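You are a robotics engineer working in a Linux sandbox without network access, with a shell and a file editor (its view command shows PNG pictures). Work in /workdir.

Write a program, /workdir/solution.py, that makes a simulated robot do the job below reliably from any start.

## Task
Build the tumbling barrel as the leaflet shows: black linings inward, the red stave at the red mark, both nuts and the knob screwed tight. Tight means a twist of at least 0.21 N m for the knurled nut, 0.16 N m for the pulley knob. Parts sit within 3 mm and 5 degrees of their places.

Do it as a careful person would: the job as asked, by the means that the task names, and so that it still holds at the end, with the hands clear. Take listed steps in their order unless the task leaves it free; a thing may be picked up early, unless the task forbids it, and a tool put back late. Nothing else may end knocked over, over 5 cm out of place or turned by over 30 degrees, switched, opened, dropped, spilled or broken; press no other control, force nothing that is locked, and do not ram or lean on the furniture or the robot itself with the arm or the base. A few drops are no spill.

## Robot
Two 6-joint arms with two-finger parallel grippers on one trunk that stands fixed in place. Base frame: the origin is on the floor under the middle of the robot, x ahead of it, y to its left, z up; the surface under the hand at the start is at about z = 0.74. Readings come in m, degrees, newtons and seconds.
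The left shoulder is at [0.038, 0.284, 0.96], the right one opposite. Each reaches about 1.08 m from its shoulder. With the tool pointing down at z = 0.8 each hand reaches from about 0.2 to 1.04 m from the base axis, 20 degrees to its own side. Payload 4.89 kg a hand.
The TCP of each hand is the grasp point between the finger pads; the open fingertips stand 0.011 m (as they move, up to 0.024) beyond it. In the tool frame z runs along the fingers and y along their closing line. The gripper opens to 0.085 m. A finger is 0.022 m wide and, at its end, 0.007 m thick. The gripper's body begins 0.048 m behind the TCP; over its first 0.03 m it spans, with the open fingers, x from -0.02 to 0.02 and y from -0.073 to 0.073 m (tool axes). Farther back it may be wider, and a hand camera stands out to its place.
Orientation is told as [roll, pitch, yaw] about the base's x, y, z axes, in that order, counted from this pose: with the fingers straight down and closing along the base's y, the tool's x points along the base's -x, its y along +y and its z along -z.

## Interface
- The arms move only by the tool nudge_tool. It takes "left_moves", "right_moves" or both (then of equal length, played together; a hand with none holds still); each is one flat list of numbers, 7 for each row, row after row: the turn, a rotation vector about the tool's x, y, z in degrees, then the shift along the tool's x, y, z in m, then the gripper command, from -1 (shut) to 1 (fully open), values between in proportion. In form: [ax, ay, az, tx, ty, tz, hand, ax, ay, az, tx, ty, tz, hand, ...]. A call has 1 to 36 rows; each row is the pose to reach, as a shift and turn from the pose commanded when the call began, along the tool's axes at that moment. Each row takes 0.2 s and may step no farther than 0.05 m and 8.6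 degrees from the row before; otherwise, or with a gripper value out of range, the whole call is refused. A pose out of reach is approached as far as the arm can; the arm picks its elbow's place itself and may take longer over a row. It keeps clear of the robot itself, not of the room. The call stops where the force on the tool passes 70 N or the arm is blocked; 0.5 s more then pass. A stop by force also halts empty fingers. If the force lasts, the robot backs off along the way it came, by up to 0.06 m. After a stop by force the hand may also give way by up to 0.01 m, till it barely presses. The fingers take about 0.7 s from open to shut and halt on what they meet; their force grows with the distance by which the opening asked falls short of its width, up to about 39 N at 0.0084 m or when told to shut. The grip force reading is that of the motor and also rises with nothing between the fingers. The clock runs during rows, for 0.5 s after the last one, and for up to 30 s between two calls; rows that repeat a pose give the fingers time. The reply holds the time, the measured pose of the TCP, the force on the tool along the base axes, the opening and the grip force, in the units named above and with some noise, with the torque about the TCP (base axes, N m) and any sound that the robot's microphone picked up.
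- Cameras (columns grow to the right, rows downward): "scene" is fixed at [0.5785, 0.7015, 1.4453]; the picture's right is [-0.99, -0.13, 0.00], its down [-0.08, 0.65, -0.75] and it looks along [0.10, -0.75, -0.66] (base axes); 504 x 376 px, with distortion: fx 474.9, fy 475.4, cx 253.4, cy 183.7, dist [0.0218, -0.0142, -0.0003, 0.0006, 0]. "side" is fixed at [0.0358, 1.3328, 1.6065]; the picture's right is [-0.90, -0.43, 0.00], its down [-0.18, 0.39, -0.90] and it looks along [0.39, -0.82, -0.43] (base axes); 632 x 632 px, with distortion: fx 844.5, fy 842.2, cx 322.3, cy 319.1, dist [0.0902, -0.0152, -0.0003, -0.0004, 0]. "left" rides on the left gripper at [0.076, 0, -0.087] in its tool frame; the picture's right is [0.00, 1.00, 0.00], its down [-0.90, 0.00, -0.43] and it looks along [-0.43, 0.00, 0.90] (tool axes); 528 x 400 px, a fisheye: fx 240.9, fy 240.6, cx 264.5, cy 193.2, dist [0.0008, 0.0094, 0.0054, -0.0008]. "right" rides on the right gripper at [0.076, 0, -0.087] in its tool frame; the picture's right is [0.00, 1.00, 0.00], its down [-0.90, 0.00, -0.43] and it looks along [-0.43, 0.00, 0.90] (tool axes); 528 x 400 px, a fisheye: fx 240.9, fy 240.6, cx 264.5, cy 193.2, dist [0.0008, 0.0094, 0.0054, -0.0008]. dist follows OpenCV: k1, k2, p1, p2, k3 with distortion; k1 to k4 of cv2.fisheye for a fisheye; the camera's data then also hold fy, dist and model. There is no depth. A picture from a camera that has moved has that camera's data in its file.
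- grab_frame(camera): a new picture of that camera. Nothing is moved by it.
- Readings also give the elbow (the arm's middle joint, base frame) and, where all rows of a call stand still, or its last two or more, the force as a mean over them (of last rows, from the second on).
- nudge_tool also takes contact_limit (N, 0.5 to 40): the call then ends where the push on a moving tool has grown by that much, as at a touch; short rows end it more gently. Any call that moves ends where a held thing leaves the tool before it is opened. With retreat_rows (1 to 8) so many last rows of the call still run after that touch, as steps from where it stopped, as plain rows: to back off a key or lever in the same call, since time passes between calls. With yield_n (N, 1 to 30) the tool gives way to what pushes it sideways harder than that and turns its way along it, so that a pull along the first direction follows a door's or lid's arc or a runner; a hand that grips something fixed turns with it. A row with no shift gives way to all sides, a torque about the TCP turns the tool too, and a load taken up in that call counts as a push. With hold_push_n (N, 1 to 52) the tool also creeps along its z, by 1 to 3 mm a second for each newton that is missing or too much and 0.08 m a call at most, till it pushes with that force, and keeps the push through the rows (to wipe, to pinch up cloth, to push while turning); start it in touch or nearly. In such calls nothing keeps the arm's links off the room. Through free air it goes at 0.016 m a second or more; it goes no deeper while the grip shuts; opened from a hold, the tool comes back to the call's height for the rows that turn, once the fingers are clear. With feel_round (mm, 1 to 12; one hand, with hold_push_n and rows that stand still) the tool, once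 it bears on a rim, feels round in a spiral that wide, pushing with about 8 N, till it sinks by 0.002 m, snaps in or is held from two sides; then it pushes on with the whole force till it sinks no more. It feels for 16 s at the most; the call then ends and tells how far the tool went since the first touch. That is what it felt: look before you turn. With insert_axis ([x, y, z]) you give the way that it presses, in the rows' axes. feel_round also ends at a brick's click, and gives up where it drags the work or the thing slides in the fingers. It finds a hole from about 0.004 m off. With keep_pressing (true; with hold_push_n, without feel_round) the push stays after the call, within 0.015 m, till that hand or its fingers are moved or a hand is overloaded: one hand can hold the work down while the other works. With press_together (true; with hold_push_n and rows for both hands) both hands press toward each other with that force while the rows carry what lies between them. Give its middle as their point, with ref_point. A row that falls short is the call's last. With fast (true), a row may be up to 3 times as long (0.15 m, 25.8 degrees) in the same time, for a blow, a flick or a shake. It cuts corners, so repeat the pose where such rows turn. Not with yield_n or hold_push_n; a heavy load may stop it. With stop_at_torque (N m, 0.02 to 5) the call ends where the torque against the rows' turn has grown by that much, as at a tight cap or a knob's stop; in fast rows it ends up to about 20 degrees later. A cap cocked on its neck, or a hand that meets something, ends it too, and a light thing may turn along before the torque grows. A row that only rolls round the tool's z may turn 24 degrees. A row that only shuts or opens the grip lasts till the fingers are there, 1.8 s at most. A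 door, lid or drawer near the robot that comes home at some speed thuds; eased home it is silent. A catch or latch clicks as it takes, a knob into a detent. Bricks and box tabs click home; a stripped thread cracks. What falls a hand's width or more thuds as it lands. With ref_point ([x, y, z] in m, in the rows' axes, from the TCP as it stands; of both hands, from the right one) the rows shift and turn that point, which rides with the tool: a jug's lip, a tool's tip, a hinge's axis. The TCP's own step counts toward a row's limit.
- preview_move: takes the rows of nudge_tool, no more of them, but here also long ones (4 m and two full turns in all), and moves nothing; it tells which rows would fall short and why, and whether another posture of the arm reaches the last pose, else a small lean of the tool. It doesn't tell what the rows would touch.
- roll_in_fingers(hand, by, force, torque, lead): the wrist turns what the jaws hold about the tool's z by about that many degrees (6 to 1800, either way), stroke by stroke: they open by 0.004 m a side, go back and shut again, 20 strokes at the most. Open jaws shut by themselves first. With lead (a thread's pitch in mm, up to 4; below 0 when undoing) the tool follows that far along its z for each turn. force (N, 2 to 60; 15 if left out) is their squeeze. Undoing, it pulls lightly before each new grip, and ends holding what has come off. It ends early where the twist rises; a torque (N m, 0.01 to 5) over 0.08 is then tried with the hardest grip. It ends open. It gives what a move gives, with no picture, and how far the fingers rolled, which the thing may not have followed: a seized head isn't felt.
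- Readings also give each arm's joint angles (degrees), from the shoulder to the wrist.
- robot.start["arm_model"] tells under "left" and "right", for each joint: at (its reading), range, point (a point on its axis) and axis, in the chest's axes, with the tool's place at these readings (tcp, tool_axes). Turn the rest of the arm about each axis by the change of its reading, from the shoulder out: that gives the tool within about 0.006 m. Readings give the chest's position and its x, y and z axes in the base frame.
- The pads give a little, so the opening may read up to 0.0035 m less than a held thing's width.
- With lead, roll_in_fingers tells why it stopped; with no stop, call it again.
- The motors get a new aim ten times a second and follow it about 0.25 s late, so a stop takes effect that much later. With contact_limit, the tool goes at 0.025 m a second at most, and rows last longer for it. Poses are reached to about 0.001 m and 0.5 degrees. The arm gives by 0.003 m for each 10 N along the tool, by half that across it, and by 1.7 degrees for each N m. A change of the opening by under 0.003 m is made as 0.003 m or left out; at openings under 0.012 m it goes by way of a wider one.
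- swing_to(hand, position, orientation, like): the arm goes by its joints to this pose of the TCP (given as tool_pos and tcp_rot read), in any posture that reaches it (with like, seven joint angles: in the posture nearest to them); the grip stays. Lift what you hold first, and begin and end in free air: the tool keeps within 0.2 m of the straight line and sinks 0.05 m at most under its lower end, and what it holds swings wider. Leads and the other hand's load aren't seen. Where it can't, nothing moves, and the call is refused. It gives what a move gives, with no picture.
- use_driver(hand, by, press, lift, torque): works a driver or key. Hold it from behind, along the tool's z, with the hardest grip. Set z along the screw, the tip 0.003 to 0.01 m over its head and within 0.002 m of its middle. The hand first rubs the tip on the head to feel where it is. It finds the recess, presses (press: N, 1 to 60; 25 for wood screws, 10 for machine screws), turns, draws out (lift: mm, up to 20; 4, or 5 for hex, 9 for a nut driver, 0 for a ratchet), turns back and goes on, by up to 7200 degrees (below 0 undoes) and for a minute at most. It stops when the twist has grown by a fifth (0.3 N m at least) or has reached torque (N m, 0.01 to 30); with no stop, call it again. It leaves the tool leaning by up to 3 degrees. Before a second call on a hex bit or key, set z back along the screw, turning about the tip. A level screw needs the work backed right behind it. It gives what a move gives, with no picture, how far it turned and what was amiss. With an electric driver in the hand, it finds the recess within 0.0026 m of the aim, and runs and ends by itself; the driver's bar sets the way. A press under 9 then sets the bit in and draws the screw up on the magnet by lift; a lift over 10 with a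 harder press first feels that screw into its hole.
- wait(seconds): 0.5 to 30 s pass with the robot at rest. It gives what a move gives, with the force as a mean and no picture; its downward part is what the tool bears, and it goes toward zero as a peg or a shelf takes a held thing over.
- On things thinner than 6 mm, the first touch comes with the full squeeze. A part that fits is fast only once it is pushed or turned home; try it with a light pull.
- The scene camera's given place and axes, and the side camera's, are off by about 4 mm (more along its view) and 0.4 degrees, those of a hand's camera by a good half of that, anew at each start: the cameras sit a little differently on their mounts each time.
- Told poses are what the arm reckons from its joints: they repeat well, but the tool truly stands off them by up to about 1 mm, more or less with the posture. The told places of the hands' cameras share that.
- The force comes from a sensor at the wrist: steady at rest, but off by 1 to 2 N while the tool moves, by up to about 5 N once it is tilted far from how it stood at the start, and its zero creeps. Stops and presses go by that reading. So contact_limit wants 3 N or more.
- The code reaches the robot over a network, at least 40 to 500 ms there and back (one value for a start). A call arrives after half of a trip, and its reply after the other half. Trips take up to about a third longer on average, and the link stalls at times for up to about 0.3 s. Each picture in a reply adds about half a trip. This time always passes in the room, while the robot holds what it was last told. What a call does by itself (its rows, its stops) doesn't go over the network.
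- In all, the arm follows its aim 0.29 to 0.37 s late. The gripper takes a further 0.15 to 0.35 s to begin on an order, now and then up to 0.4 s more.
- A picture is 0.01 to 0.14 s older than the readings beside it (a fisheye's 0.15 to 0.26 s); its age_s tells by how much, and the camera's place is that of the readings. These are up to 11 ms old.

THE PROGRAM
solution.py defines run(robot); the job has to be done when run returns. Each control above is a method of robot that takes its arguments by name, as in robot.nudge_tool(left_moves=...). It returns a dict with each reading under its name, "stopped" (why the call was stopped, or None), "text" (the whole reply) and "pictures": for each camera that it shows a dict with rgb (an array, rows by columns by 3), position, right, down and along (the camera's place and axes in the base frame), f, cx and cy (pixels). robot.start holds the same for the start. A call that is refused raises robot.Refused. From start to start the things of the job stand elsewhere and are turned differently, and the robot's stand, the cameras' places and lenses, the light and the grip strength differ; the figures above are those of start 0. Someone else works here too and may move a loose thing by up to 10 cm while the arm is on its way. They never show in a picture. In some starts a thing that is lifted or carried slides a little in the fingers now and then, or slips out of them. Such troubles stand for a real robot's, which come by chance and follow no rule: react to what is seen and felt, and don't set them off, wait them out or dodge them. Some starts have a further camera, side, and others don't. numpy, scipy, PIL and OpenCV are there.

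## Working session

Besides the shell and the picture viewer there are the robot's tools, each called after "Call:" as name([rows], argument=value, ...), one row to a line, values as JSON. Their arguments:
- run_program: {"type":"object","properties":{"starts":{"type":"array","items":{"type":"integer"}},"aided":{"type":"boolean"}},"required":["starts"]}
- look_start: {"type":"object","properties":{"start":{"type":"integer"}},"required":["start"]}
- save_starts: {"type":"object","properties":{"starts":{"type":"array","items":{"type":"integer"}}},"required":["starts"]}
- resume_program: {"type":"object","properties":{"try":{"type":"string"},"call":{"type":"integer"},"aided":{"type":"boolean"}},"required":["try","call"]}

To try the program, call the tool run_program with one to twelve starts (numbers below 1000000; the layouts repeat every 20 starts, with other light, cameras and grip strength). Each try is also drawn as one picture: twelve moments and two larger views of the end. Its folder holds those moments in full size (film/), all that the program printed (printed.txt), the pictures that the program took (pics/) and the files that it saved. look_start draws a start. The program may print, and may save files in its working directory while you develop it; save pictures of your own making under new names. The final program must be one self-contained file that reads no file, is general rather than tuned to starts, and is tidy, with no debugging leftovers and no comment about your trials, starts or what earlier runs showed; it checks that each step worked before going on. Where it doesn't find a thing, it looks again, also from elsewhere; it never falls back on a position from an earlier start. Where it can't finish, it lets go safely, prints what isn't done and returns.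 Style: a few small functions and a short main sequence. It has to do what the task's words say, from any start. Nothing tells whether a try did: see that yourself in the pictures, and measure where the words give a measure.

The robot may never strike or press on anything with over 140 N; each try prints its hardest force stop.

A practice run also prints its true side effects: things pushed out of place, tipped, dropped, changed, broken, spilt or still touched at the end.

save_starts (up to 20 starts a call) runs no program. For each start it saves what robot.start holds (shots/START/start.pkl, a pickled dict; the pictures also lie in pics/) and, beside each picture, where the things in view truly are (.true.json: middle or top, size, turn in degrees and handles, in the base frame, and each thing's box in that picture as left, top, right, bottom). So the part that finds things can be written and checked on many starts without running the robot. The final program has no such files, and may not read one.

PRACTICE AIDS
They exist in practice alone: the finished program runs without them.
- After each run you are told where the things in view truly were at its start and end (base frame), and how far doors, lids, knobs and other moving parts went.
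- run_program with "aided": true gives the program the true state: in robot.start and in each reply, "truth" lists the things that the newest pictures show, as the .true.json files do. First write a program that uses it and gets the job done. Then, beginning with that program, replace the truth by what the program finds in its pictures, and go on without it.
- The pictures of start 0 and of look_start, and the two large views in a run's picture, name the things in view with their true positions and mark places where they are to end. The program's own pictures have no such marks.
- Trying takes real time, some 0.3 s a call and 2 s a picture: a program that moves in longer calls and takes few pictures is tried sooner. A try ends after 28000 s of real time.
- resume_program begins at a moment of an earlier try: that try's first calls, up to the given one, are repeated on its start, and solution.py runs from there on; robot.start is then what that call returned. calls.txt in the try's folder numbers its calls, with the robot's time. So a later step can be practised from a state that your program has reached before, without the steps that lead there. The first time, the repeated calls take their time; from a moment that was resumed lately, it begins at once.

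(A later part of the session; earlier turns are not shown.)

```bash
cd /workdir && cat dev/p3_models.py dev/p4_find.py
```

```text
# ---------------------------------------------------------------- the parts

# Heights over the table.
RACK_FLOOR, GROOVE_FLOOR, FOOT_TOP, ROD_TOP, SHAFT_TOP = 0.006, 0.012, 0.03, 0.168, 0.196
PLATE_SEAT, SPACER_SEAT, NUT_SEAT, PULLEY_SEAT, KNOB_SEAT = 0.124, 0.142, 0.1505, 0.166, 0.182
MARK, ROD_SPAN, STAVE_RING, SOCKET_SPAN, PITCH = -67.5, 0.085, 0.0629, 0.03, 0.00125
RACK_BASE = (0, 0.0215), (0.094, 0.0995)
STAVE_SLOTS = [(u, v) for u in (-0.075, -0.025, 0.025, 0.075) for v in (-0.04, 0.04)]
BAR_SLOTS = [(-0.04, 0.105), (0.04, 0.105)]


def octagon(apothem):
    return [apothem / np.cos(np.pi / 8) * heading(a) for a in range(0, 360, 45)]


def disc(radius, height, colour, count=32):
    """The outline of an upright cylinder."""
    return np.vstack([circle(radius, height, colour, count, shows=-1), circle(radius, 0, colour, count, shows=1)])


def post(section, length, chamfer):
    """The corners of an upright prism with chamfered ends, standing on its origin."""
    section = np.array(section)
    end = section - chamfer * np.sign(section)
    rings = (0, end), (chamfer, section), (length - chamfer, section), (length, end)
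    return np.array([[*corner, z] for z, ring in rings for corner in ring])


def outline(corners):
    """The edges of a post's faces, each to be seen only from in front of its face."""
    low, high = np.split(corners[4:12], 2)
    low, high = low - 0.5 * corners[4, 2] * UP[:3], high + 0.5 * corners[4, 2] * UP[:3]
    faces = [high, low[::-1]] + [np.array([low[i - 1], high[i - 1], high[i], low[i]]) for i in range(4)]
    rows = []
    for face in faces:
        normal = np.cross(face[1] - face[0], face[2] - face[1])
        normal *= np.sign(normal @ (face[0] - corners.mean(0))) / np.linalg.norm(normal)
        for a, b in zip(face, np.roll(face, 1, 0)):
            rows += [[*row[:9], *normal] for row in edge(a, b, ANY, 2 + int(np.linalg.norm(b - a) / 0.02), margin=0.2)]
    return np.array(rows)


def corners_of(kind, pose):
    """The corners of a convex solid that covers a thing."""
    return to_world(pose, kind.corners if isinstance(kind, Post) else post(octagon(kind.radius), kind.height + 0.001, 0))


def hue(colours):
    """How much redder than the table, how much bluer, and how bright."""
    return np.log(colours[..., 0] / colours[..., 1]), np.log(colours[..., 2] / colours[..., 1]), colours[..., 1]


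def is_table(red, blue, light):
    return (np.hypot(red, blue) < 0.07) & (light > 0.4)


def is_wood(red, blue, light):
    return (red - blue > 0.18) & (light > 0.25)


def is_red(red, blue, light):
    return (red > 0.5) & (red + blue > 0.3)


# A part's pose is that of the middle of its underside. It looks the same after a turn by its
# period, and is gripped across its width, above the height of its shoulder.
Part = namedtuple("Part", "name radius height coloured edges period width shoulder", defaults=(0, 0))
Post = namedtuple("Post", "name radius height corners edges period width")

FOOT = Part("foot", 0.1, 0.03, is_wood, np.vstack([
    polygon(octagon(0.0571), 0.03, BRIGHT, 8), polygon(octagon(0.0687), 0.03, -BRIGHT, 8),
    *[polygon(rectangle((x, 0), 0.0065), 0.03, -BRIGHT, 3, margin=0.3) for x in (-SOCKET_SPAN, SOCKET_SPAN)],
    polygon(rectangle(0.0833 * heading(MARK), (0.009, 0.016), MARK), 0.03, RED, 4, margin=0.25),
    circle(0.1, 0.03, WARM, 64, shows=-1)]), 360)
ROD_TIPS = np.vstack([circle(0.003, ROD_TOP - 0.001, -WARM, 12, middle=(x, 0)) for x in (-ROD_SPAN, ROD_SPAN)])
PLATE = Part("top plate", 0.1, 0.018, is_wood, np.vstack([
    circle(0.1, 0.018, WARM, 64, shows=-1), circle(0.0253, 0.018, -WARM, 24, shows=1),
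    *[circle(0.00465, 0.018, -BRIGHT, 16, middle=(x, 0)) for x in (-ROD_SPAN, ROD_SPAN)]]), 180, 0.03, 0.023)
RACK = Part("stave holder", 0.095, 0.022, lambda red, blue, light: (blue - red > 0.25) & (light < 0.9),
            polygon(rectangle(*RACK_BASE), 0.022, BLUE, 12, shows=-1), 360)
SPACER = Part("spacer", 0.0104, 0.008, lambda red, blue, light: blue - red > 0.45,
              disc(0.0107, 0.008, 0.7 * BLUE - 0.5 * BRIGHT), 5, 0.0215)
NUT = Part("nut", 0.0133, 0.013, lambda red, blue, light: (red - blue > 0.12) & (light > 0.15) | (light > 1.35),
           np.vstack([disc(0.0133, 0.013, ANY), circle(0.0049, 0.013, -BRIGHT, 16, shows=1)]), 5, 0.0275)
PULLEY = Part("pulley", 0.0275, 0.016, lambda red, blue, light: (blue - red > 0.08) & (blue - red < 0.5) & (light > 0.3),
              np.vstack([circle(0.0279, 0.016, -WARM, 48, shows=-1),
                         polygon(rectangle((0, 0), 0.0065), 0.016, -BRIGHT, 8)]), 90, 0.056)
KNOB = Part("knob", 0.016, 0.018, lambda red, blue, light: (light < 0.4) & (abs(blue - red - 0.15) < 0.3),
            disc(0.0154, 0.018, -BRIGHT), 5, 0.0335)
STAVE = Post("stave", 0.028, 0.12,
             post([(-0.005, -0.02725), (0.005, -0.02325), (0.005, 0.02325), (-0.005, 0.02725)], 0.12, 0.0015),
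             polygon(rectangle((0, 0), (0.005, 0.025)), 0.119, WARM, 3), 360, 0.01)
BAR = Post("lifter bar", 0.009, 0.108, post(rectangle((0, 0), 0.006), 0.108, 0.001),
           polygon(rectangle((0, 0), 0.006), 0.108, BRIGHT, 2, margin=0.3), 180, 0.012)


# ---------------------------------------------------------------- finding things

MAP_LOW, MAP_HIGH, CELL = np.array([0.25, -0.85]), np.array([1.25, 0.6]), 0.0025
PARKING = {"left": (0.35, 0.45), "right": (0.35, -0.35)}
LOOKOUTS = {"left": [(0.6, 0.22), (0.84, 0.2)], "right": [(0.55, -0.33), (0.84, -0.33), (0.8, -0.05), (0.55, 0.0)]}
Block = namedtuple("Block", "pose radius height half", defaults=((0, 0),))


def share(mask, inner, outer):
    """For each cell of a map, the share of a ring round it that lies in the mask."""
    steps = np.arange(-int(outer / CELL), int(outer / CELL) + 1) * CELL
    distance = np.hypot(*np.meshgrid(steps, steps))
    ring = ((distance >= inner) & (distance <= outer)).astype(np.float32)
    return cv2.filter2D(mask.astype(np.float32), -1, ring / ring.sum(), borderType=cv2.BORDER_CONSTANT)


def spots(views, part):
    """Where a patch of the part's colour and size lies on the table: (score, pose), best first."""
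    found = []
    for view in views:
        places, colours, seen = view.from_above(MAP_LOW, MAP_HIGH, TABLE + 0.7 * part.height, CELL)
        inside, around = part.coloured(*hue(colours)) & seen, is_table(*hue(colours)) & seen
        rim = part.radius + 0.003 + 0.3 * part.height
        score = share(inside, 0.4 * part.radius, 0.9 * part.radius) * share(around, rim, rim + 0.008 + 0.1 * rim)
        score = cv2.GaussianBlur(score, (0, 0), 0.1 * part.radius / CELL)
        score /= 1 + 2 * apart(places, view.camera()[0]) ** 2
        for cell in zip(*np.nonzero((score > 0.08) & (score == ndimage.maximum_filter(score, 15)))):
            found.append((score[cell], pose_at(places[cell], TABLE)))
    kept = []
    for score, pose in sorted(found, key=lambda spot: -spot[0]):
        if all(apart(pose, other) > 1.5 * part.radius for _, other in kept):
            kept.append((score, pose))
    return kept


def find_large(views, part, edges, span, least, taken=()):
    """The pose at which the model fits best, of the free places where the part's colour shows; or None."""
    places = [pose for _, pose in spots(views, part) if all(apart(pose, other) > 0.15 for other in taken)]
    fits = [search([min(views, key=lambda view: apart(view.camera()[0], pose))], edges, pose,
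                   range(0, part.period, 5), span, free=(0, 1, 2)) for pose in places[:3]]
    pose, match = max(fits, key=lambda found: found[1], default=(None, 0))
    return pose_at(pose, TABLE, pose[5]) if match > least else None


def turned_to_mark(views, foot):
    """Of the eight turns at which the foot's groove looks the same, the one that has the red mark in its place."""
    mark = [(*(radius * heading(MARK + angle)), FOOT_TOP) for radius in (0.08, 0.087) for angle in (-6, 0, 6)]

    def redness(pose):
        samples = [view.sample(view.project(to_world(pose, mark))) for view in views]
        return sum(np.sum(is_red(*hue(colours)) & seen) for colours, seen in samples)

    return max((foot + 45 * eighth * YAW for eighth in range(8)), key=redness)


def gap_to(block, points):
    local = (points - block.pose[:3]) @ spin(block.pose)
    aside = np.linalg.norm(np.maximum(np.abs(local[..., :2]) - block.half, 0), axis=-1) - block.radius
    return np.hypot(np.maximum(aside, 0), np.maximum(local[..., 2] - block.height, 0))


class Bench:
    """What is known of the table and of the things on it."""

    def __init__(self):
        self.foot = self.rack = self.stray = self.last_held = None
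        self.stock = [(BAR, pose_at(slot, RACK_FLOOR)) for slot in BAR_SLOTS]
        self.stock += [(STAVE, pose_at(slot, RACK_FLOOR)) for slot in STAVE_SLOTS]
        self.wanted = [PLATE, SPACER, SPACER, NUT, NUT, PULLEY, KNOB]
        self.loose, self.built, self.ever_bare, self.attempt = [], [], False, 0

    def has(self, seat):
        return any(taken is seat for _, taken in self.built)

    def rack_edges(self):
        return np.vstack([RACK.edges] + [shifted(kind.edges, slot) for kind, slot in self.stock])

    def barrel_edges(self):
        """The foot's edges; once the top plate is on, its own and those of the topmost parts on it."""
        parts = [(kind, seat) for kind, seat in self.built if isinstance(kind, Part)]
        edges = np.zeros((0, 12)) if parts else np.vstack([FOOT.edges, ROD_TIPS]) if self.built else FOOT.edges
        for kind, seat in parts:
            edges = np.vstack([edges[apart(edges, seat) > kind.radius + 0.001], shifted(kind.edges, seat)])
        return edges

    def things(self):
        """The kind and pose of the foot and of all that belongs on it."""
        things = [(kind, compose(self.rack, slot)) for kind, slot in self.stock] + self.loose + [(FOOT, self.foot)]
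        return things + [(kind, compose(self.foot, seat)) for kind, seat in self.built]

    def posts(self):
        """The corners of each stave and bar that may hide something, as long as the top plate is not on."""
        return [corners_of(*thing) for thing in self.things() if isinstance(thing[0], Post) and PLATE in self.wanted]

    def blocks(self, but=None):
        """Simple solids that cover the known things."""
        things = self.things()
        blocks = [Block(pose, kind.radius, kind.height) if isinstance(kind, Part)
                  else Block(pose, 0, kind.height, kind.corners.max(0)[:2]) for kind, pose in things if pose is not but]
        blocks += [Block(pose, 0.026, 0.072) for kind, pose in things if pose is not but and kind is PLATE]
        blocks += [Block(compose(self.foot, pose_at((x, 0), 0)), 0.005, ROD_TOP) for x in (-ROD_SPAN, ROD_SPAN)]
        return blocks + [Block(compose(self.rack, pose_at(RACK_BASE[0], 0)), 0, RACK.height, RACK_BASE[1])]

    def room(self, points, but=None, over=0):
        """How far each point is from the nearest thing that stands on the table and is over so high."""
        cells = np.moveaxis((points[..., :2] - MAP_LOW) / CELL, -1, 0)
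        to_tall = ndimage.map_coordinates(self.to_tall, cells, order=0, mode="nearest")
        return np.min([to_tall] + [gap_to(block, points) for block in self.blocks(but) if block.height > over], 0)

    def ground(self, places, radius):
        """The height of the highest thing within this radius of each place."""
        points = np.insert(places[..., :2], 2, TABLE, -1)
        return np.max([(block.pose[2] + block.height - TABLE) * (gap_to(block, points) < radius)
                       for block in self.blocks()], 0)

    def read_large(self, views):
        """Finds the foot and the stave holder, if they are not known yet. Returns whether both are."""
        if self.foot is None:
            foot = find_large(views, FOOT, FOOT.edges, 0.012, 0.5)
            self.foot = None if foot is None else turned_to_mark(views, foot)
        if self.rack is None:
            self.rack = find_large(views, RACK, self.rack_edges(), 0.088, 0.33)
        return self.foot is not None and self.rack is not None

    def read_loose(self, views):
        """Finds the parts that still lie on the table. Each place goes to the part that suits it best."""
        plate = find_large(views, PLATE, PLATE.edges, 0.012, 0.38, [self.foot]) if PLATE in self.wanted else None
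        self.loose = [] if plate is None else [(PLATE, plate)]
        found = [(score, part, pose) for part in (SPACER, NUT, PULLEY, KNOB) if part in self.wanted
                 for score, pose in spots(views, part) if score > 0.35 and apart(pose, self.foot) > 0.1]
        for _, part, pose in sorted(found, key=lambda spot: -spot[0]):
            if sum(kind is part for kind, _ in self.loose) < self.wanted.count(part) \
                    and all(apart(pose, other) > max(kind.radius, part.radius) for kind, other in self.loose):
                self.loose.append((part, pose))

    def read_table(self, views):
        """Finds the table's front and right edges, and where tall things such as the leaflet stand."""
        maps = [view.from_above(MAP_LOW, MAP_HIGH, TABLE, CELL) for view in views]
        bare = np.any([is_table(*hue(colours)) & seen for _, colours, seen in maps], 0)
        labels, _ = ndimage.label(ndimage.binary_opening(bare, iterations=3))
        self.ever_bare |= labels == np.bincount(labels[labels > 0]).argmax()
        self.front, self.wall = MAP_LOW + CELL * np.array([np.argmax(self.ever_bare.sum(k) > 80) for k in (1, 0)])
        points = np.insert(maps[0][0], 2, TABLE, -1)
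        unknown = ~self.ever_bare & (points[..., 0] > self.front)
        unknown &= np.min([gap_to(block, points) for block in self.blocks()], 0) > 0.015
        self.to_tall = CELL * ndimage.distance_transform_edt(ndimage.distance_transform_edt(unknown) * CELL < 0.02) - 0.02


def park(arm):
    arm.travel(pose_at(PARKING[arm.side], 1.06), 1.06)


def overview(arm, again=0):
    """Views of the table from above; from other places each time that it is taken again."""
    views, yaw = [], (0, 70, -70, 140)[again % 4]
    for x, y in LOOKOUTS[arm.side]:
        arm.travel(arm.within_reach(pose_at((x, y + 0.07 * (again % 4) * arm.inward), 1.06, yaw)), 1.06)
        views.append(look(arm))
    return views


def survey(left, right, bench):
    """Finds everything on the table."""
    for again in range(3):
        views = overview(left, again)
        park(left)
        views += overview(right, again)
        if bench.read_large(views):
            bench.read_loose(views)
            bench.read_table(views)
            right.wall = bench.wall
            return
        park(right)
    raise Trouble("the barrel's foot or the stave holder is not to be seen")


def look_over(arm, bench, again=0):
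    views = overview(arm, again)
    bench.read_loose(views)
    bench.read_table(views)


def place_of(arm, bench, part):
    """Where such a part lies; the table is looked over again while none is known."""
    for again in range(4):
        known = [pose for kind, pose in bench.loose if kind is part]
        if known:
            return min(known, key=lambda pose: apart(pose, arm.base))
        look_over(arm, bench, again)
    raise Trouble(f"the {part.name} is not to be seen")


def carried_solids(arm):
    """The corners of what the hand holds."""
    return [] if arm.load is None else [corners_of(arm.load[0], compose(arm.pose, arm.load[1]))]


def measure_barrel(arm, bench, calibrate=False):
    """Looks at the barrel from three sides and updates its pose. Calibrating also measures the camera's mount."""
    if calibrate:
        arm.opening = 0.085
    for _ in range(3):
        views, middle = [], bearing(bench.foot[:3] - arm.base)
        for turned, z, ahead in ((-85, 0.94, 0.03), (0, 1.02, -0.06), (85, 0.94, 0.03)):
            z, ahead = (z, ahead) if calibrate else (1.05, -0.04)
            arm.travel(arm.within_reach(pose_at(bench.foot[:2] + ahead * heading(middle + turned), z, middle + turned)), z)
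            views.append(look(arm).without(carried_solids(arm)))
        pose, match = fit([view.without(bench.posts()) for view in views], bench.barrel_edges(), bench.foot,
                          reaches=(14, 9, 5, 3, 1.5, 1.5) if calibrate else (5, 3, 1.5), calibrate=calibrate)
        if match > (0.6 if calibrate else 0.4) and apart(pose, bench.foot) < 0.02:
            bench.foot = pose
            return
        bench.foot, _ = search(views, bench.barrel_edges(), bench.foot, range(-20, 21, 5), 0.12)
    raise Trouble("the barrel is not to be seen")


def barrel_has_moved(bench, view):
    pose, match = fit([view.without(carried_solids(view.arm) + bench.posts())], bench.barrel_edges(), bench.foot)
    return match < 0.3 or apart(pose, bench.foot) > 0.0018 or abs(pose[5] - bench.foot[5]) > 2.5


def measure_rack(arm, bench):
    """Looks down at the stave holder and updates its pose."""
    for again in range(4):
        yaw = (0, 0, 90, -90)[again]
        arm.travel(arm.within_reach(pose_at(bench.rack[:2] + 0.05 * heading(yaw), 1.02, yaw)))
        view = look(arm)
        pose, match = fit([view], bench.rack_edges(), bench.rack, reaches=(6, 4, 2.5, 1.5))
        if match > 0.43:
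            bench.rack = pose
            return
        pose, match = search([view], bench.rack_edges(), bench.rack, range(-45, 46, 5), 0.12)
        if match > 0.33:
            bench.rack = pose
    raise Trouble("the stave holder is not to be seen")


def read_staves(arm, bench):
    """Looks at the staves from one side. Puts the red one first and notes which way each black lining faces."""
    arm.travel(arm.within_reach(arm.easiest(compose(bench.rack, pose_at((-0.1, 0), 0.28)))))
    view = look(arm)

    def colour(slot, x, z):
        points = to_world(compose(bench.rack, slot), [(x, y, z) for y in np.linspace(-0.015, 0.015, 7)])
        return hue(np.median(view.sample(view.project(points))[0], 0))

    slots = sorted((pose_at(slot, RACK_FLOOR) for slot in STAVE_SLOTS), key=lambda slot: -colour(slot, 0, 0.12)[0])
    slots[1:] = sorted(slots[1:], key=lambda slot: apart(compose(bench.rack, slot), bench.foot))
    if not is_red(*colour(slots[0], 0, 0.12)):
        raise Trouble("the red stave is not to be seen")
    faces = [colour(slot, -0.005, 0.1) for slot in slots]
    bench.stock[2:] = [(STAVE, slot + 180 * YAW * (red - blue < 0.3)) for slot, (red, blue, _) in zip(slots, faces)]


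def has_slid(view):
    """Whether the held part has moved in the fingers."""
    part, held = view.arm.load
    return abs(fit([view.from_hand()], part.edges, held, (0,), (7, 3, 1.5))[0][0] - held[0]) > 0.0023


def slide_of_post(view):
    """How far the held post has slid along the fingers: its ends must show as edges, its top as plain."""
    kind, held = view.arm.load
    view, rings = view.from_hand(), to_world(held, kind.corners).reshape(4, 4, 3)
    shifts = np.mgrid[-4:5, 0:1, -64:7].reshape(3, -1).T * (0.0004, 0, 0.0005)

    def strength(ring, side, inward=0):
        ends = sorted(rings[ring] + (inward, 0, 0), key=lambda corner: side * corner[0])[:2]
        pixels = view.project(np.linspace(*ends, 9)[2:-2] + shifts[:, None])
        step = np.linalg.norm(np.log(view.sample(pixels + (0, 1))[0] / view.sample(pixels - (0, 1))[0]).mean(1), axis=1)
        return step / (step + 0.2)

    score = 0.7 * strength(0, 1) + 0.4 * strength(2, 1) + 0.6 * strength(3, 1) + strength(3, -1)
    score -= np.max([strength(3, -1, -inward) for inward in np.arange(0.004, np.ptp(rings[..., 0]) - 0.004, 0.001)], 0)
    slide = shifts[np.argmax(score + 0.15 * (np.abs(shifts[:, 2]) < 0.0015)), 2]
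    return slide * (slide < -0.0025)


def views_round(arm, place, again=0):
    """Views of a place from above and from four sides."""
    arm.opening, views = 0.085, []
    for turned, back in ((-135, 0.09), (-45, 0.09), (0, -0.06), (45, 0.09), (135, 0.09)):
        yaw = arm.swing(place) + turned + 20 * (0, 1, -1)[again % 3]
        arm.travel(arm.within_reach(pose_at(place[:2] - back * heading(yaw), 0.98, yaw)), 0.98)
        views.append(look(arm))
    return views


def likeness(view, bench, kind):
    """How well each pixel suits a post's plain faces, and how well a stave's lining or a bar's shaded sides."""
    red, blue, light = hue(cv2.GaussianBlur(view.rgb, (0, 0), 0.7))
    if kind is STAVE:
        unexplained = view.without([corners_of(*thing) for thing in bench.things()]).clear
        suits = (red - blue > 0.18) * (light > 0.1) * np.where(unexplained, 1, 0.55), (red - blue < 0.3) & (light < 0.3)
    else:
        white = (blue - red > 0.04) & (blue - red < 0.25) & (light > 0.45)
        white &= cv2.blur(np.float32(white), (45, 45)) < 0.45
        suits = white & (light > 1), np.maximum(0.65 * white, 0.45 * is_table(red, blue, light))
    return cv2.GaussianBlur(np.float32((2 * np.dstack(suits) - 1) * view.clear[..., None]), (0, 0), 1.2)


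def guess_post(views, bench, kind, near, tilt):
    """Poses with about this tilt at which a post covers most of its colours: random ones, improved by trial."""
    random, half = np.random.default_rng(0), np.ptp(kind.corners, axis=0) / 2
    normals = np.eye(3)[random.choice(3, 200, p=1 / half / np.sum(1 / half))] * random.choice([-1, 1], (200, 1))
    points = np.where(normals, normals, random.uniform(-1, 1, (200, 3))) * half
    maps = [likeness(view, bench, kind) for view in views]

    def cover(middles, turns, count):
        places, outward = middles[:, None] + points[:count] @ turns.swapaxes(1, 2), normals[:count] @ turns.swapaxes(1, 2)
        second = normals[:count, 0] > 0 if kind is STAVE else outward[..., 2] < 0.6
        total = 0
        for view, suits in zip(views, maps):
            rays = view.camera()[0] - places
            size = np.maximum(np.sum(outward * rays, -1), 0) / np.linalg.norm(rays, axis=-1)
            found = cv2.remap(suits, np.float32(view.project(places)), None, cv2.INTER_LINEAR)
            total += np.mean(size * np.where(second, found[..., 1], found[..., 0]), 1)
        lowest = middles[:, 2] - np.abs(turns[:, 2]) @ half - TABLE
        astray = (middles[:, 0] < bench.front) | (bench.room(middles, over=np.inf) < 0.02)
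        return total - astray - 100 * np.abs(lowest - np.clip(lowest, 0, FOOT_TOP))

    angles = random.uniform(0, 360, 15000), tilt * random.choice([-1, 1, -0.87, 0.87], 15000)
    turns = Rotation.from_euler("ZY", np.transpose(angles), degrees=True).as_matrix()
    middles = np.insert(random.normal(near[:2], 0.02 + tilt / 1500, (15000, 2)), 2, TABLE + np.abs(turns[:, 2]) @ half, 1)
    middles[::2, 2] += bench.ground(middles[::2], 0.001)
    scores = cover(middles, turns, 40)
    for keep, spread in zip(np.linspace(100, 30, 16).astype(int), np.geomspace(1, 0.15, 16)):
        best = np.argsort(-scores)[:keep]
        change = random.normal(0, spread, (16, keep, 6)) * random.integers(0, 2, (16, keep, 6)) * (10, 10, 10, 10, 10, 20)
        change[:2] = [[0 * YAW], [180 * YAW]]
        middles = (middles[best] + change[..., :3] / 1000).reshape(-1, 3)
        turns = np.tile(turns[best], (16, 1, 1)) @ turn(change[..., 3:].reshape(-1, 3))
        scores = cover(middles, turns, 200)
        kept = scores.reshape(16, keep).argmax(0) * keep + np.arange(keep)
        middles, turns, scores = middles[kept], turns[kept], scores[kept]
    order = np.argsort(-scores)
    for rank, i in enumerate(order):
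        if scores[i] > 0 and np.all(apart(middles[order[:rank]], middles[i]) > 0.015):
            axes = turns[i] @ turn([180 * (turns[i][2, 2] < 0), 0, 0])
            yield pose_of(middles[i] - half[2] * axes[:, 2], axes)


def find_post(views, bench, kind, near):
    """The pose of a stave or bar that stands or lies about this place; None if it is not to be seen."""
    views = [view.without(bench.posts()) for view in views]
    fits = [fit(views, outline(kind.corners), pose + roll * YAW, range(6), (4, 3, 2, 1.5, 1.5))
            for tilt in (0, 90) for pose in guess_post(views, bench, kind, near, tilt)
            for roll in ((0, 30, 60) if kind is BAR else (0,))]
    pose, match = max(fits, key=lambda found: found[1], default=(None, 0))
    if match < 0.42:
        return None
    if np.linalg.norm(pose[3:5]) < 3:
        pose = pose_at(to_world(pose, kind.height / 2 * UP[:3]), pose[2], pose[5])
    lowest = corners_of(kind, pose)[:, 2].min() - TABLE
    return pose - lowest * (lowest < 0.0045) * UP
```

```bash
cd /workdir && cat dev/p5_hand.py
```

```text
# ---------------------------------------------------------------- picking up and putting down

def clearance(arm, bench, pose, opening, but):
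    """How far the hand and wrist keep from the table and all but one thing on it; -1 if out of reach."""
    joints = arm.wrist(pose)
    if joints is None or arm.wrist(backed(pose, 0.06)) is None:
        return -1
    half, tip = opening / 2, fingertip(opening)
    fingers = [(x, side * (half + 0.006), tip - 0.008, 0.008) for x in (-0.005, 0.005) for side in (1, -1)]
    fingers += [(0, side * (half + 0.012), tip - 0.035, 0.018) for side in (1, -1)]
    body = [(0, y, -0.065, 0.024) for y in (-0.052, 0, 0.052)] + [(0, 0, z, 0.04) for z in (-0.11, -0.15, -0.19)]
    spheres = np.array(fingers + body + [(0.077, 0, -0.103, 0.03), (-0.04, 0, -0.105, 0.026)])
    points = np.vstack([spheres[:, :3] @ tool_axes(pose).T + pose[:3], joints])
    room = np.minimum(bench.room(points, but), points[:, 1] - bench.wall)
    room[len(fingers):] = np.minimum(room, points[:, 2] - TABLE)[len(fingers):]
    return np.min(room - [*spheres[:, 3], 0.06, 0.06, 0.06])


def best_of(arm, bench, poses, opening, but):
    """Of these tool poses, the one with room enough that twists the wrist least, and its clearance."""
    rated = [(pose, clearance(arm, bench, pose, opening, but)) for pose in map(arm.easiest, poses)]
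    return max(rated, key=lambda option: min(option[1], 0.02) - 2e-5 * abs(option[0][5] - arm.swing(option[0])))


def grasp_at(part, pose, yaw, lean):
    """The tool pose that has the part between the pads, with the fingertips just over its shoulder."""
    tip = fingertip(part.width)
    pad = turn([0, lean, 0]) @ [0.011 * lean / 45, 0, 0.005 - tip]
    height = part.shoulder + 0.0015 + np.abs(heading(lean)) @ [tip, 0.011]
    return compose(pose + yaw * YAW, pose_at((-pad[0], 0), height, 0, (0, lean)))


def plan_grasp(arm, bench, part, pose):
    """A grasp from straight above, or a leaning one where reach or room ask for it."""
    options = []
    for lean in (0, 15, 25, 35):
        yaws = (-90, 90) if part is PLATE and not lean else range(0, 360, 10)
        poses = [grasp_at(part, pose, yaw, side) for yaw in yaws for side in {lean, -lean}]
        options.append(best_of(arm, bench, poses, part.width + 0.022, pose))
        if options[-1][1] > 0.006:
            break
    grasp, room = max(options, key=lambda option: option[1])
    if room < -0.003:
        raise Trouble(f"there is no room to take the {part.name}")
    return grasp


def sight(view, part, pose):
    """The exact pose of a part that lies near this one; None if it is not there."""
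    yaws = range(-10, 11, 5) if part is PLATE else range(0, part.period, 5)
    pose, match = search([view], part.edges, pose, yaws, 0.012, 0.002)
    ring = circle(0.65 * part.radius, part.height, ANY, 24)[:, :3]
    colours, seen = view.sample(view.project(to_world(pose, ring)))
    return pose if match > 0.35 and np.sum(part.coloured(*hue(colours)) & seen) > 0.4 * seen.sum() else None


def close_on(arm, kind, grasp, pose):
    """Goes down to the grasp, grips the thing that stands at this pose and lifts it a little."""
    arm.go(backed(grasp, 0.045 if isinstance(kind, Post) else 0.03))
    if arm.feel(grasp, step=0.005, limit=8):
        raise Trouble(f"something is in the way to the {kind.name}")
    if abs(arm.grip(0) - kind.width) > 0.003:
        raise Trouble(f"the fingers missed the {kind.name}")
    held = compose(inverse(arm.pose), pose)
    arm.load = kind, held * [1, 0, 1, 0, 1, 1]
    arm.go(grasp + 0.025 * UP, step=0.01)


def pick_up(arm, bench, part, pose):
    """Takes the part that was seen at this pose from the table."""
    grasp = plan_grasp(arm, bench, part, pose)
    bench.loose = [item for item in bench.loose if item[1] is not pose]
    arm.opening = part.width + 0.022
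    arm.travel(backed(grasp, 0.06))
    seen = sight(look(arm), part, pose)
    if seen is None:
        raise Trouble(f"the {part.name} is no longer where it was")
    close_on(arm, part, grasp + pose_at(seen - pose, 0), seen)


def tool_at(arm, pose):
    """The tool pose that has the held thing at this pose."""
    return compose(pose, inverse(arm.load[1]))


def let_go(arm, spread=0.014):
    arm.grip(arm.width + spread)
    arm.load = None
    arm.go(arm.within_reach(backed(arm.aim, 0.05)))


def free_spot(arm, bench, radius, near, avoid=()):
    """The nearest bare place with room to work at."""
    steps = np.arange(-0.4, 0.41, 0.01)
    points = np.stack(np.meshgrid(near[0] + steps, near[1] + steps, [TABLE]), -1).reshape(-1, 3)
    room = np.min([bench.room(points)] + [gap_to(block, points) for block in avoid], 0) - radius
    good = (points[:, 0] > bench.front + radius + 0.025) & (points[:, 1] > bench.wall + 0.21)
    good &= (apart(points, arm.base) > 0.36) & (apart(points, arm.base) < 0.84) & (arm.inward * points[:, 1] < 0.35)
    return points[np.argmax(np.minimum(room, 0.07) - 0.02 * apart(points, near) - ~good)]


def set_aside(arm, bench, avoid=()):
    """Puts the held thing down at a free place, upright."""
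    kind, held = arm.load
    spot = free_spot(arm, bench, kind.radius if isinstance(kind, Part) else 0.06, arm.aim, avoid)
    poses = [tool_at(arm, pose_at(spot, TABLE, yaw)) for yaw in range(0, 360, 15)]
    target, _ = best_of(arm, bench, poses, kind.width + 0.014, None)
    arm.travel(target + 0.035 * UP, 1.03)
    arm.settle()
    arm.feel(target - 0.006 * UP, limit=4)
    bench.last_held = pose_at(spot, TABLE, compose(arm.pose, held)[5])
    if any(kind is part for part in bench.wanted):
        bench.loose.append((kind, bench.last_held))
    let_go(arm)


def fetch(arm, bench, part):
    """Gets a part into the upright hand; one that had to be taken at a lean is first put somewhere better."""
    for _ in range(3):
        pick_up(arm, bench, part, place_of(arm, bench, part))
        if np.linalg.norm(arm.aim[3:5]) < 5:
            return
        set_aside(arm, bench)
        pick_up(arm, bench, *bench.loose[-1])
        if np.linalg.norm(arm.aim[3:5]) < 5:
            return
    raise Trouble(f"the {part.name} cannot be taken from above")


def top_grasp(arm, bench, kind, pose, seat):
    """The tool pose that takes a post by its top, from a side that suits its seat in the foot."""
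    grips = [pose_at((0, 0), kind.height - 0.011, side) for side in (-90, 90)]
    goals = [arm.easiest(compose(compose(bench.foot, seat), grip)) for grip in grips]
    poses = [compose(pose, grip) for grip, goal in zip(grips, goals) if abs(goal[5] - arm.swing(goal)) < 125 or kind is BAR]
    arm.opening = kind.width + 0.016
    return best_of(arm, bench, poses, arm.opening, pose)[0]


def draw_post(arm, bench, seat):
    """Takes the next stave or bar from its slot."""
    kind, slot = bench.stock[0]
    pose = compose(bench.rack, slot)
    grasp = top_grasp(arm, bench, kind, pose, seat)
    arm.travel(arm.within_reach(grasp + 0.073 * UP), 0.96)
    rack, match = fit([look(arm)], bench.rack_edges(), bench.rack)
    if match < 0.25 or apart(rack, bench.rack) > 0.003:
        raise Trouble("the stave holder is no longer where it was")
    bench.stock, bench.stray, bench.last_held = bench.stock[1:], kind, pose
    close_on(arm, kind, grasp, pose)


def pick_fallen(arm, bench, kind, pose):
    """Takes a lying post by its sides: at a lean, so that it can be stood up, or else to be laid elsewhere."""
    lying = Part(kind.name, 0.06, 0.012, None, None, 360, 0.053 if kind is STAVE else kind.width)
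    middle, options = compose(pose, kind.height / 2 * UP), []
    sides = [compose(middle, pose_at((0, 0), 0, yaw)) for yaw in range(0, 360, 180 if kind is STAVE else 90)]
    under = compose(max(sides, key=lambda side: spin(side)[2, 0]), pose_at((-kind.width / 2, 0), 0, 0, (0, 90)))
    for lean in (45, 30, 0):
        for end in (under, under + 180 * YAW):
            grasps = [grasp_at(lying, compose(end, pose_at((along, 0), 0)), 0, lean) for along in (0.015, 0.035, -0.005)]
            standing = compose(end, pose_at((-kind.height / 2, 0), kind.width / 2, 0, (0, 90)))
            options.append((*best_of(arm, bench, grasps, lying.width + 0.018, None), standing if lean else end))
        if max(room for _, room, _ in options) > 0.002:
            break
    grasp, room, frame = max(options, key=lambda option: option[1])
    if room < -0.008:
        raise Trouble(f"there is no room to take the {kind.name}")
    arm.opening = lying.width + 0.018
    arm.travel(backed(grasp, 0.06))
    close_on(arm, lying, grasp, frame)


def retake_post(arm, bench, seat):
    """Finds the post that was dropped or put aside and takes it by its top. A fallen one is stood up first."""
    kind, misses = bench.stray, 0
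    for again in range(6):
        near = bench.last_held + pose_at(0.1 * (misses > 1) * heading(120 * misses), 0)
        pose = find_post(views_round(arm, near, again), bench, kind, near)
        if pose is None:
            misses += 1
            continue
        bench.last_held, misses = compose(pose, kind.height / 2 * UP), 0
        if np.linalg.norm(pose[3:5]) < 40:
            grasp = top_grasp(arm, bench, kind, pose, seat)
            arm.travel(arm.within_reach(backed(grasp, 0.06)))
            return close_on(arm, kind, grasp, pose)
        pick_fallen(arm, bench, kind, pose)
        set_aside(arm, bench)
    raise Trouble(f"the {kind.name} is not to be seen standing")


def route(arm, bench, start, goal):
    """A level way for a post that keeps off tall things, the table's edge and the limit of the arm's reach."""
    steps = np.arange(-90, 91) * 0.005
    points = np.stack(np.meshgrid(goal[0] + steps, goal[1] + steps, [TABLE], indexing="ij"), -1)[:, :, 0]
    room = np.minimum(bench.room(points, over=FOOT_TOP), bench.room(points, over=np.inf) - 0.05)
    price = np.exp((0.047 - room) / 0.004) + 100 * np.maximum(bench.front + 0.09 - points[..., 0], 0)
    price = np.pad((price + 1e4 * (apart(points, arm.base) > 0.895))[1:-1, 1:-1], 1, constant_values=np.inf)
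    cost, lengths = np.where(apart(points, goal) < 0.001, 0, np.inf), np.hypot(*np.mgrid[-1:2, -1:2])
    for _ in range(200):
        cost = np.minimum(cost, ndimage.grey_erosion(cost, structure=-lengths) + price)
    cells = [np.array(np.unravel_index(apart(points, start).argmin(), cost.shape))]
    while cost[tuple(cells[-1])] > 0:
        i, j = cells[-1] - 1
        cells.append(cells[-1] - 1 + np.unravel_index((cost[i:i + 3, j:j + 3] + lengths + 1e9 * (lengths == 0)).argmin(), (3, 3)))
    places = ndimage.uniform_filter1d(points[tuple(np.transpose(cells))][:, :2], 3, axis=0, mode="nearest")
    return np.vstack([start[:2], places[2:-2:2], goal[:2]])


def carry_post(arm, bench, goal):
    """Takes the held post to this pose, low down, so that it cannot fall far. Returns the last view.

    Before the post passes over anything higher, it is checked how it sits in the fingers.
    """
    kind, start = arm.load[0], compose(arm.aim, arm.load[1])
    places = route(arm, bench, start, goal)
    way = np.linspace(pose_at(start, goal[2], start[5]), goal, len(places))
    way[:, :2] = places
    stops = sorted({0, *np.flatnonzero(np.diff(bench.ground(places, kind.radius + 0.003)) > 0.004), len(way) - 1})
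    for first, last in zip([0] + stops, stops):
        if arm.feel(*[tool_at(arm, pose) for pose in way[first:last + 1]], step=0.015):
            raise Trouble(f"something is in the way of the {kind.name}")
        view = look(arm)
        arm.load = kind, arm.load[1] + slide_of_post(view) * UP
        if arm.load[1][2] + kind.height < -0.013:
            raise Trouble(f"the {kind.name} has slid too far in the fingers")
    return view


# ---------------------------------------------------------------- fitting and screwing

def tool_for(arm, bench, seat, roll=0):
    """The tool pose that brings the held thing to its seat in the barrel, with the wrist near this roll."""
    poses = [arm.easiest(tool_at(arm, compose(bench.foot, seat + yaw * YAW))) for yaw in range(0, 360, arm.load[0].period)]
    return min(poses, key=lambda pose: abs(pose[5] - arm.swing(pose) - roll))


def line_up(arm, bench, seat, height, roll=0):
    """Carries the held thing over its seat and makes sure of the barrel's place. Returns the tool pose at the seat."""
    target = tool_for(arm, bench, seat, roll)
    arm.travel(arm.within_reach(target + (height - target[2]) * UP), height)
    view = look(arm)
    if bench.attempt < 3 and has_slid(view):
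        raise Trouble(f"the {arm.load[0].name} has slid in the fingers")
    if arm.load[0] is not PLATE and barrel_has_moved(bench, view):
        measure_barrel(arm, bench)
        target = tool_for(arm, bench, seat, roll)
        arm.travel(arm.within_reach(target + (height - target[2]) * UP), height)
    return target


def press_home(arm, target, slack=0.002):
    """Lowers the held thing until it rests at the target; where it catches on a rim, feels for the way in."""
    kind = arm.load[0]
    for spiral in (0, 0, 0, 3, 6):
        if spiral:
            arm.play([arm.aim] * 3, hold_push_n=8, feel_round=spiral)
        arm.feel(arm.aim + (target[2] - 0.004 - arm.aim[2]) * UP)
        if abs(arm.width - kind.width) > 0.003:
            break
        if arm.pose[2] < target[2] + slack:
            return
    raise Trouble(f"the {kind.name} does not go home")


def roll_down(arm, part, by, step, **options):
    """Turns the gripped part clockwise and follows its thread; takes a new grip first if the wrist is at its end.

    Returns how far the hand turned and whether the twist stopped it.
    """
    if arm.aim[5] - min(by, 54) < arm.swing(arm.aim) - 155:
        arm.grip(part.width + 0.009)
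        arm.go(arm.aim + (arm.swing(arm.aim) + 155 - arm.aim[5]) * YAW, roll=23.5)
        arm.settle()
        if abs(arm.grip(0) - part.width) > 0.003:
            raise Trouble(f"the fingers missed the {part.name}")
    start = arm.aim
    by = min(by, start[5] - arm.swing(start) + 155)
    stopped = arm.play(arm.rows_to(start - by * (YAW + PITCH / 360 * UP), roll=step), **options)
    return start[5] - arm.aim[5], "torque" in (stopped or "")


def run_down(arm, part):
    """Gives the part the five turns for which it runs free, or fewer if it resists."""
    left, stops = 5 * 360, 0
    while left > 1 and stops < 3:
        turned, stopped = roll_down(arm, part, left, 23.5, stop_at_torque=0.15)
        left, stops = left - turned, stops + stopped


def tighten(arm, part, twist, beyond=0):
    """Turns the part on until it resists with this twist, then by up to so many degrees more, as long as it yields."""
    for _ in range(60):
        if roll_down(arm, part, 54, 3, stop_at_torque=twist)[1] or arm.twist > twist:
            break
    else:
        raise Trouble(f"the {part.name} does not get tight")
    for _ in range(beyond // 6):
        roll_down(arm, part, 6, 6)
        if arm.twist > 1.4 * twist:
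            break
```

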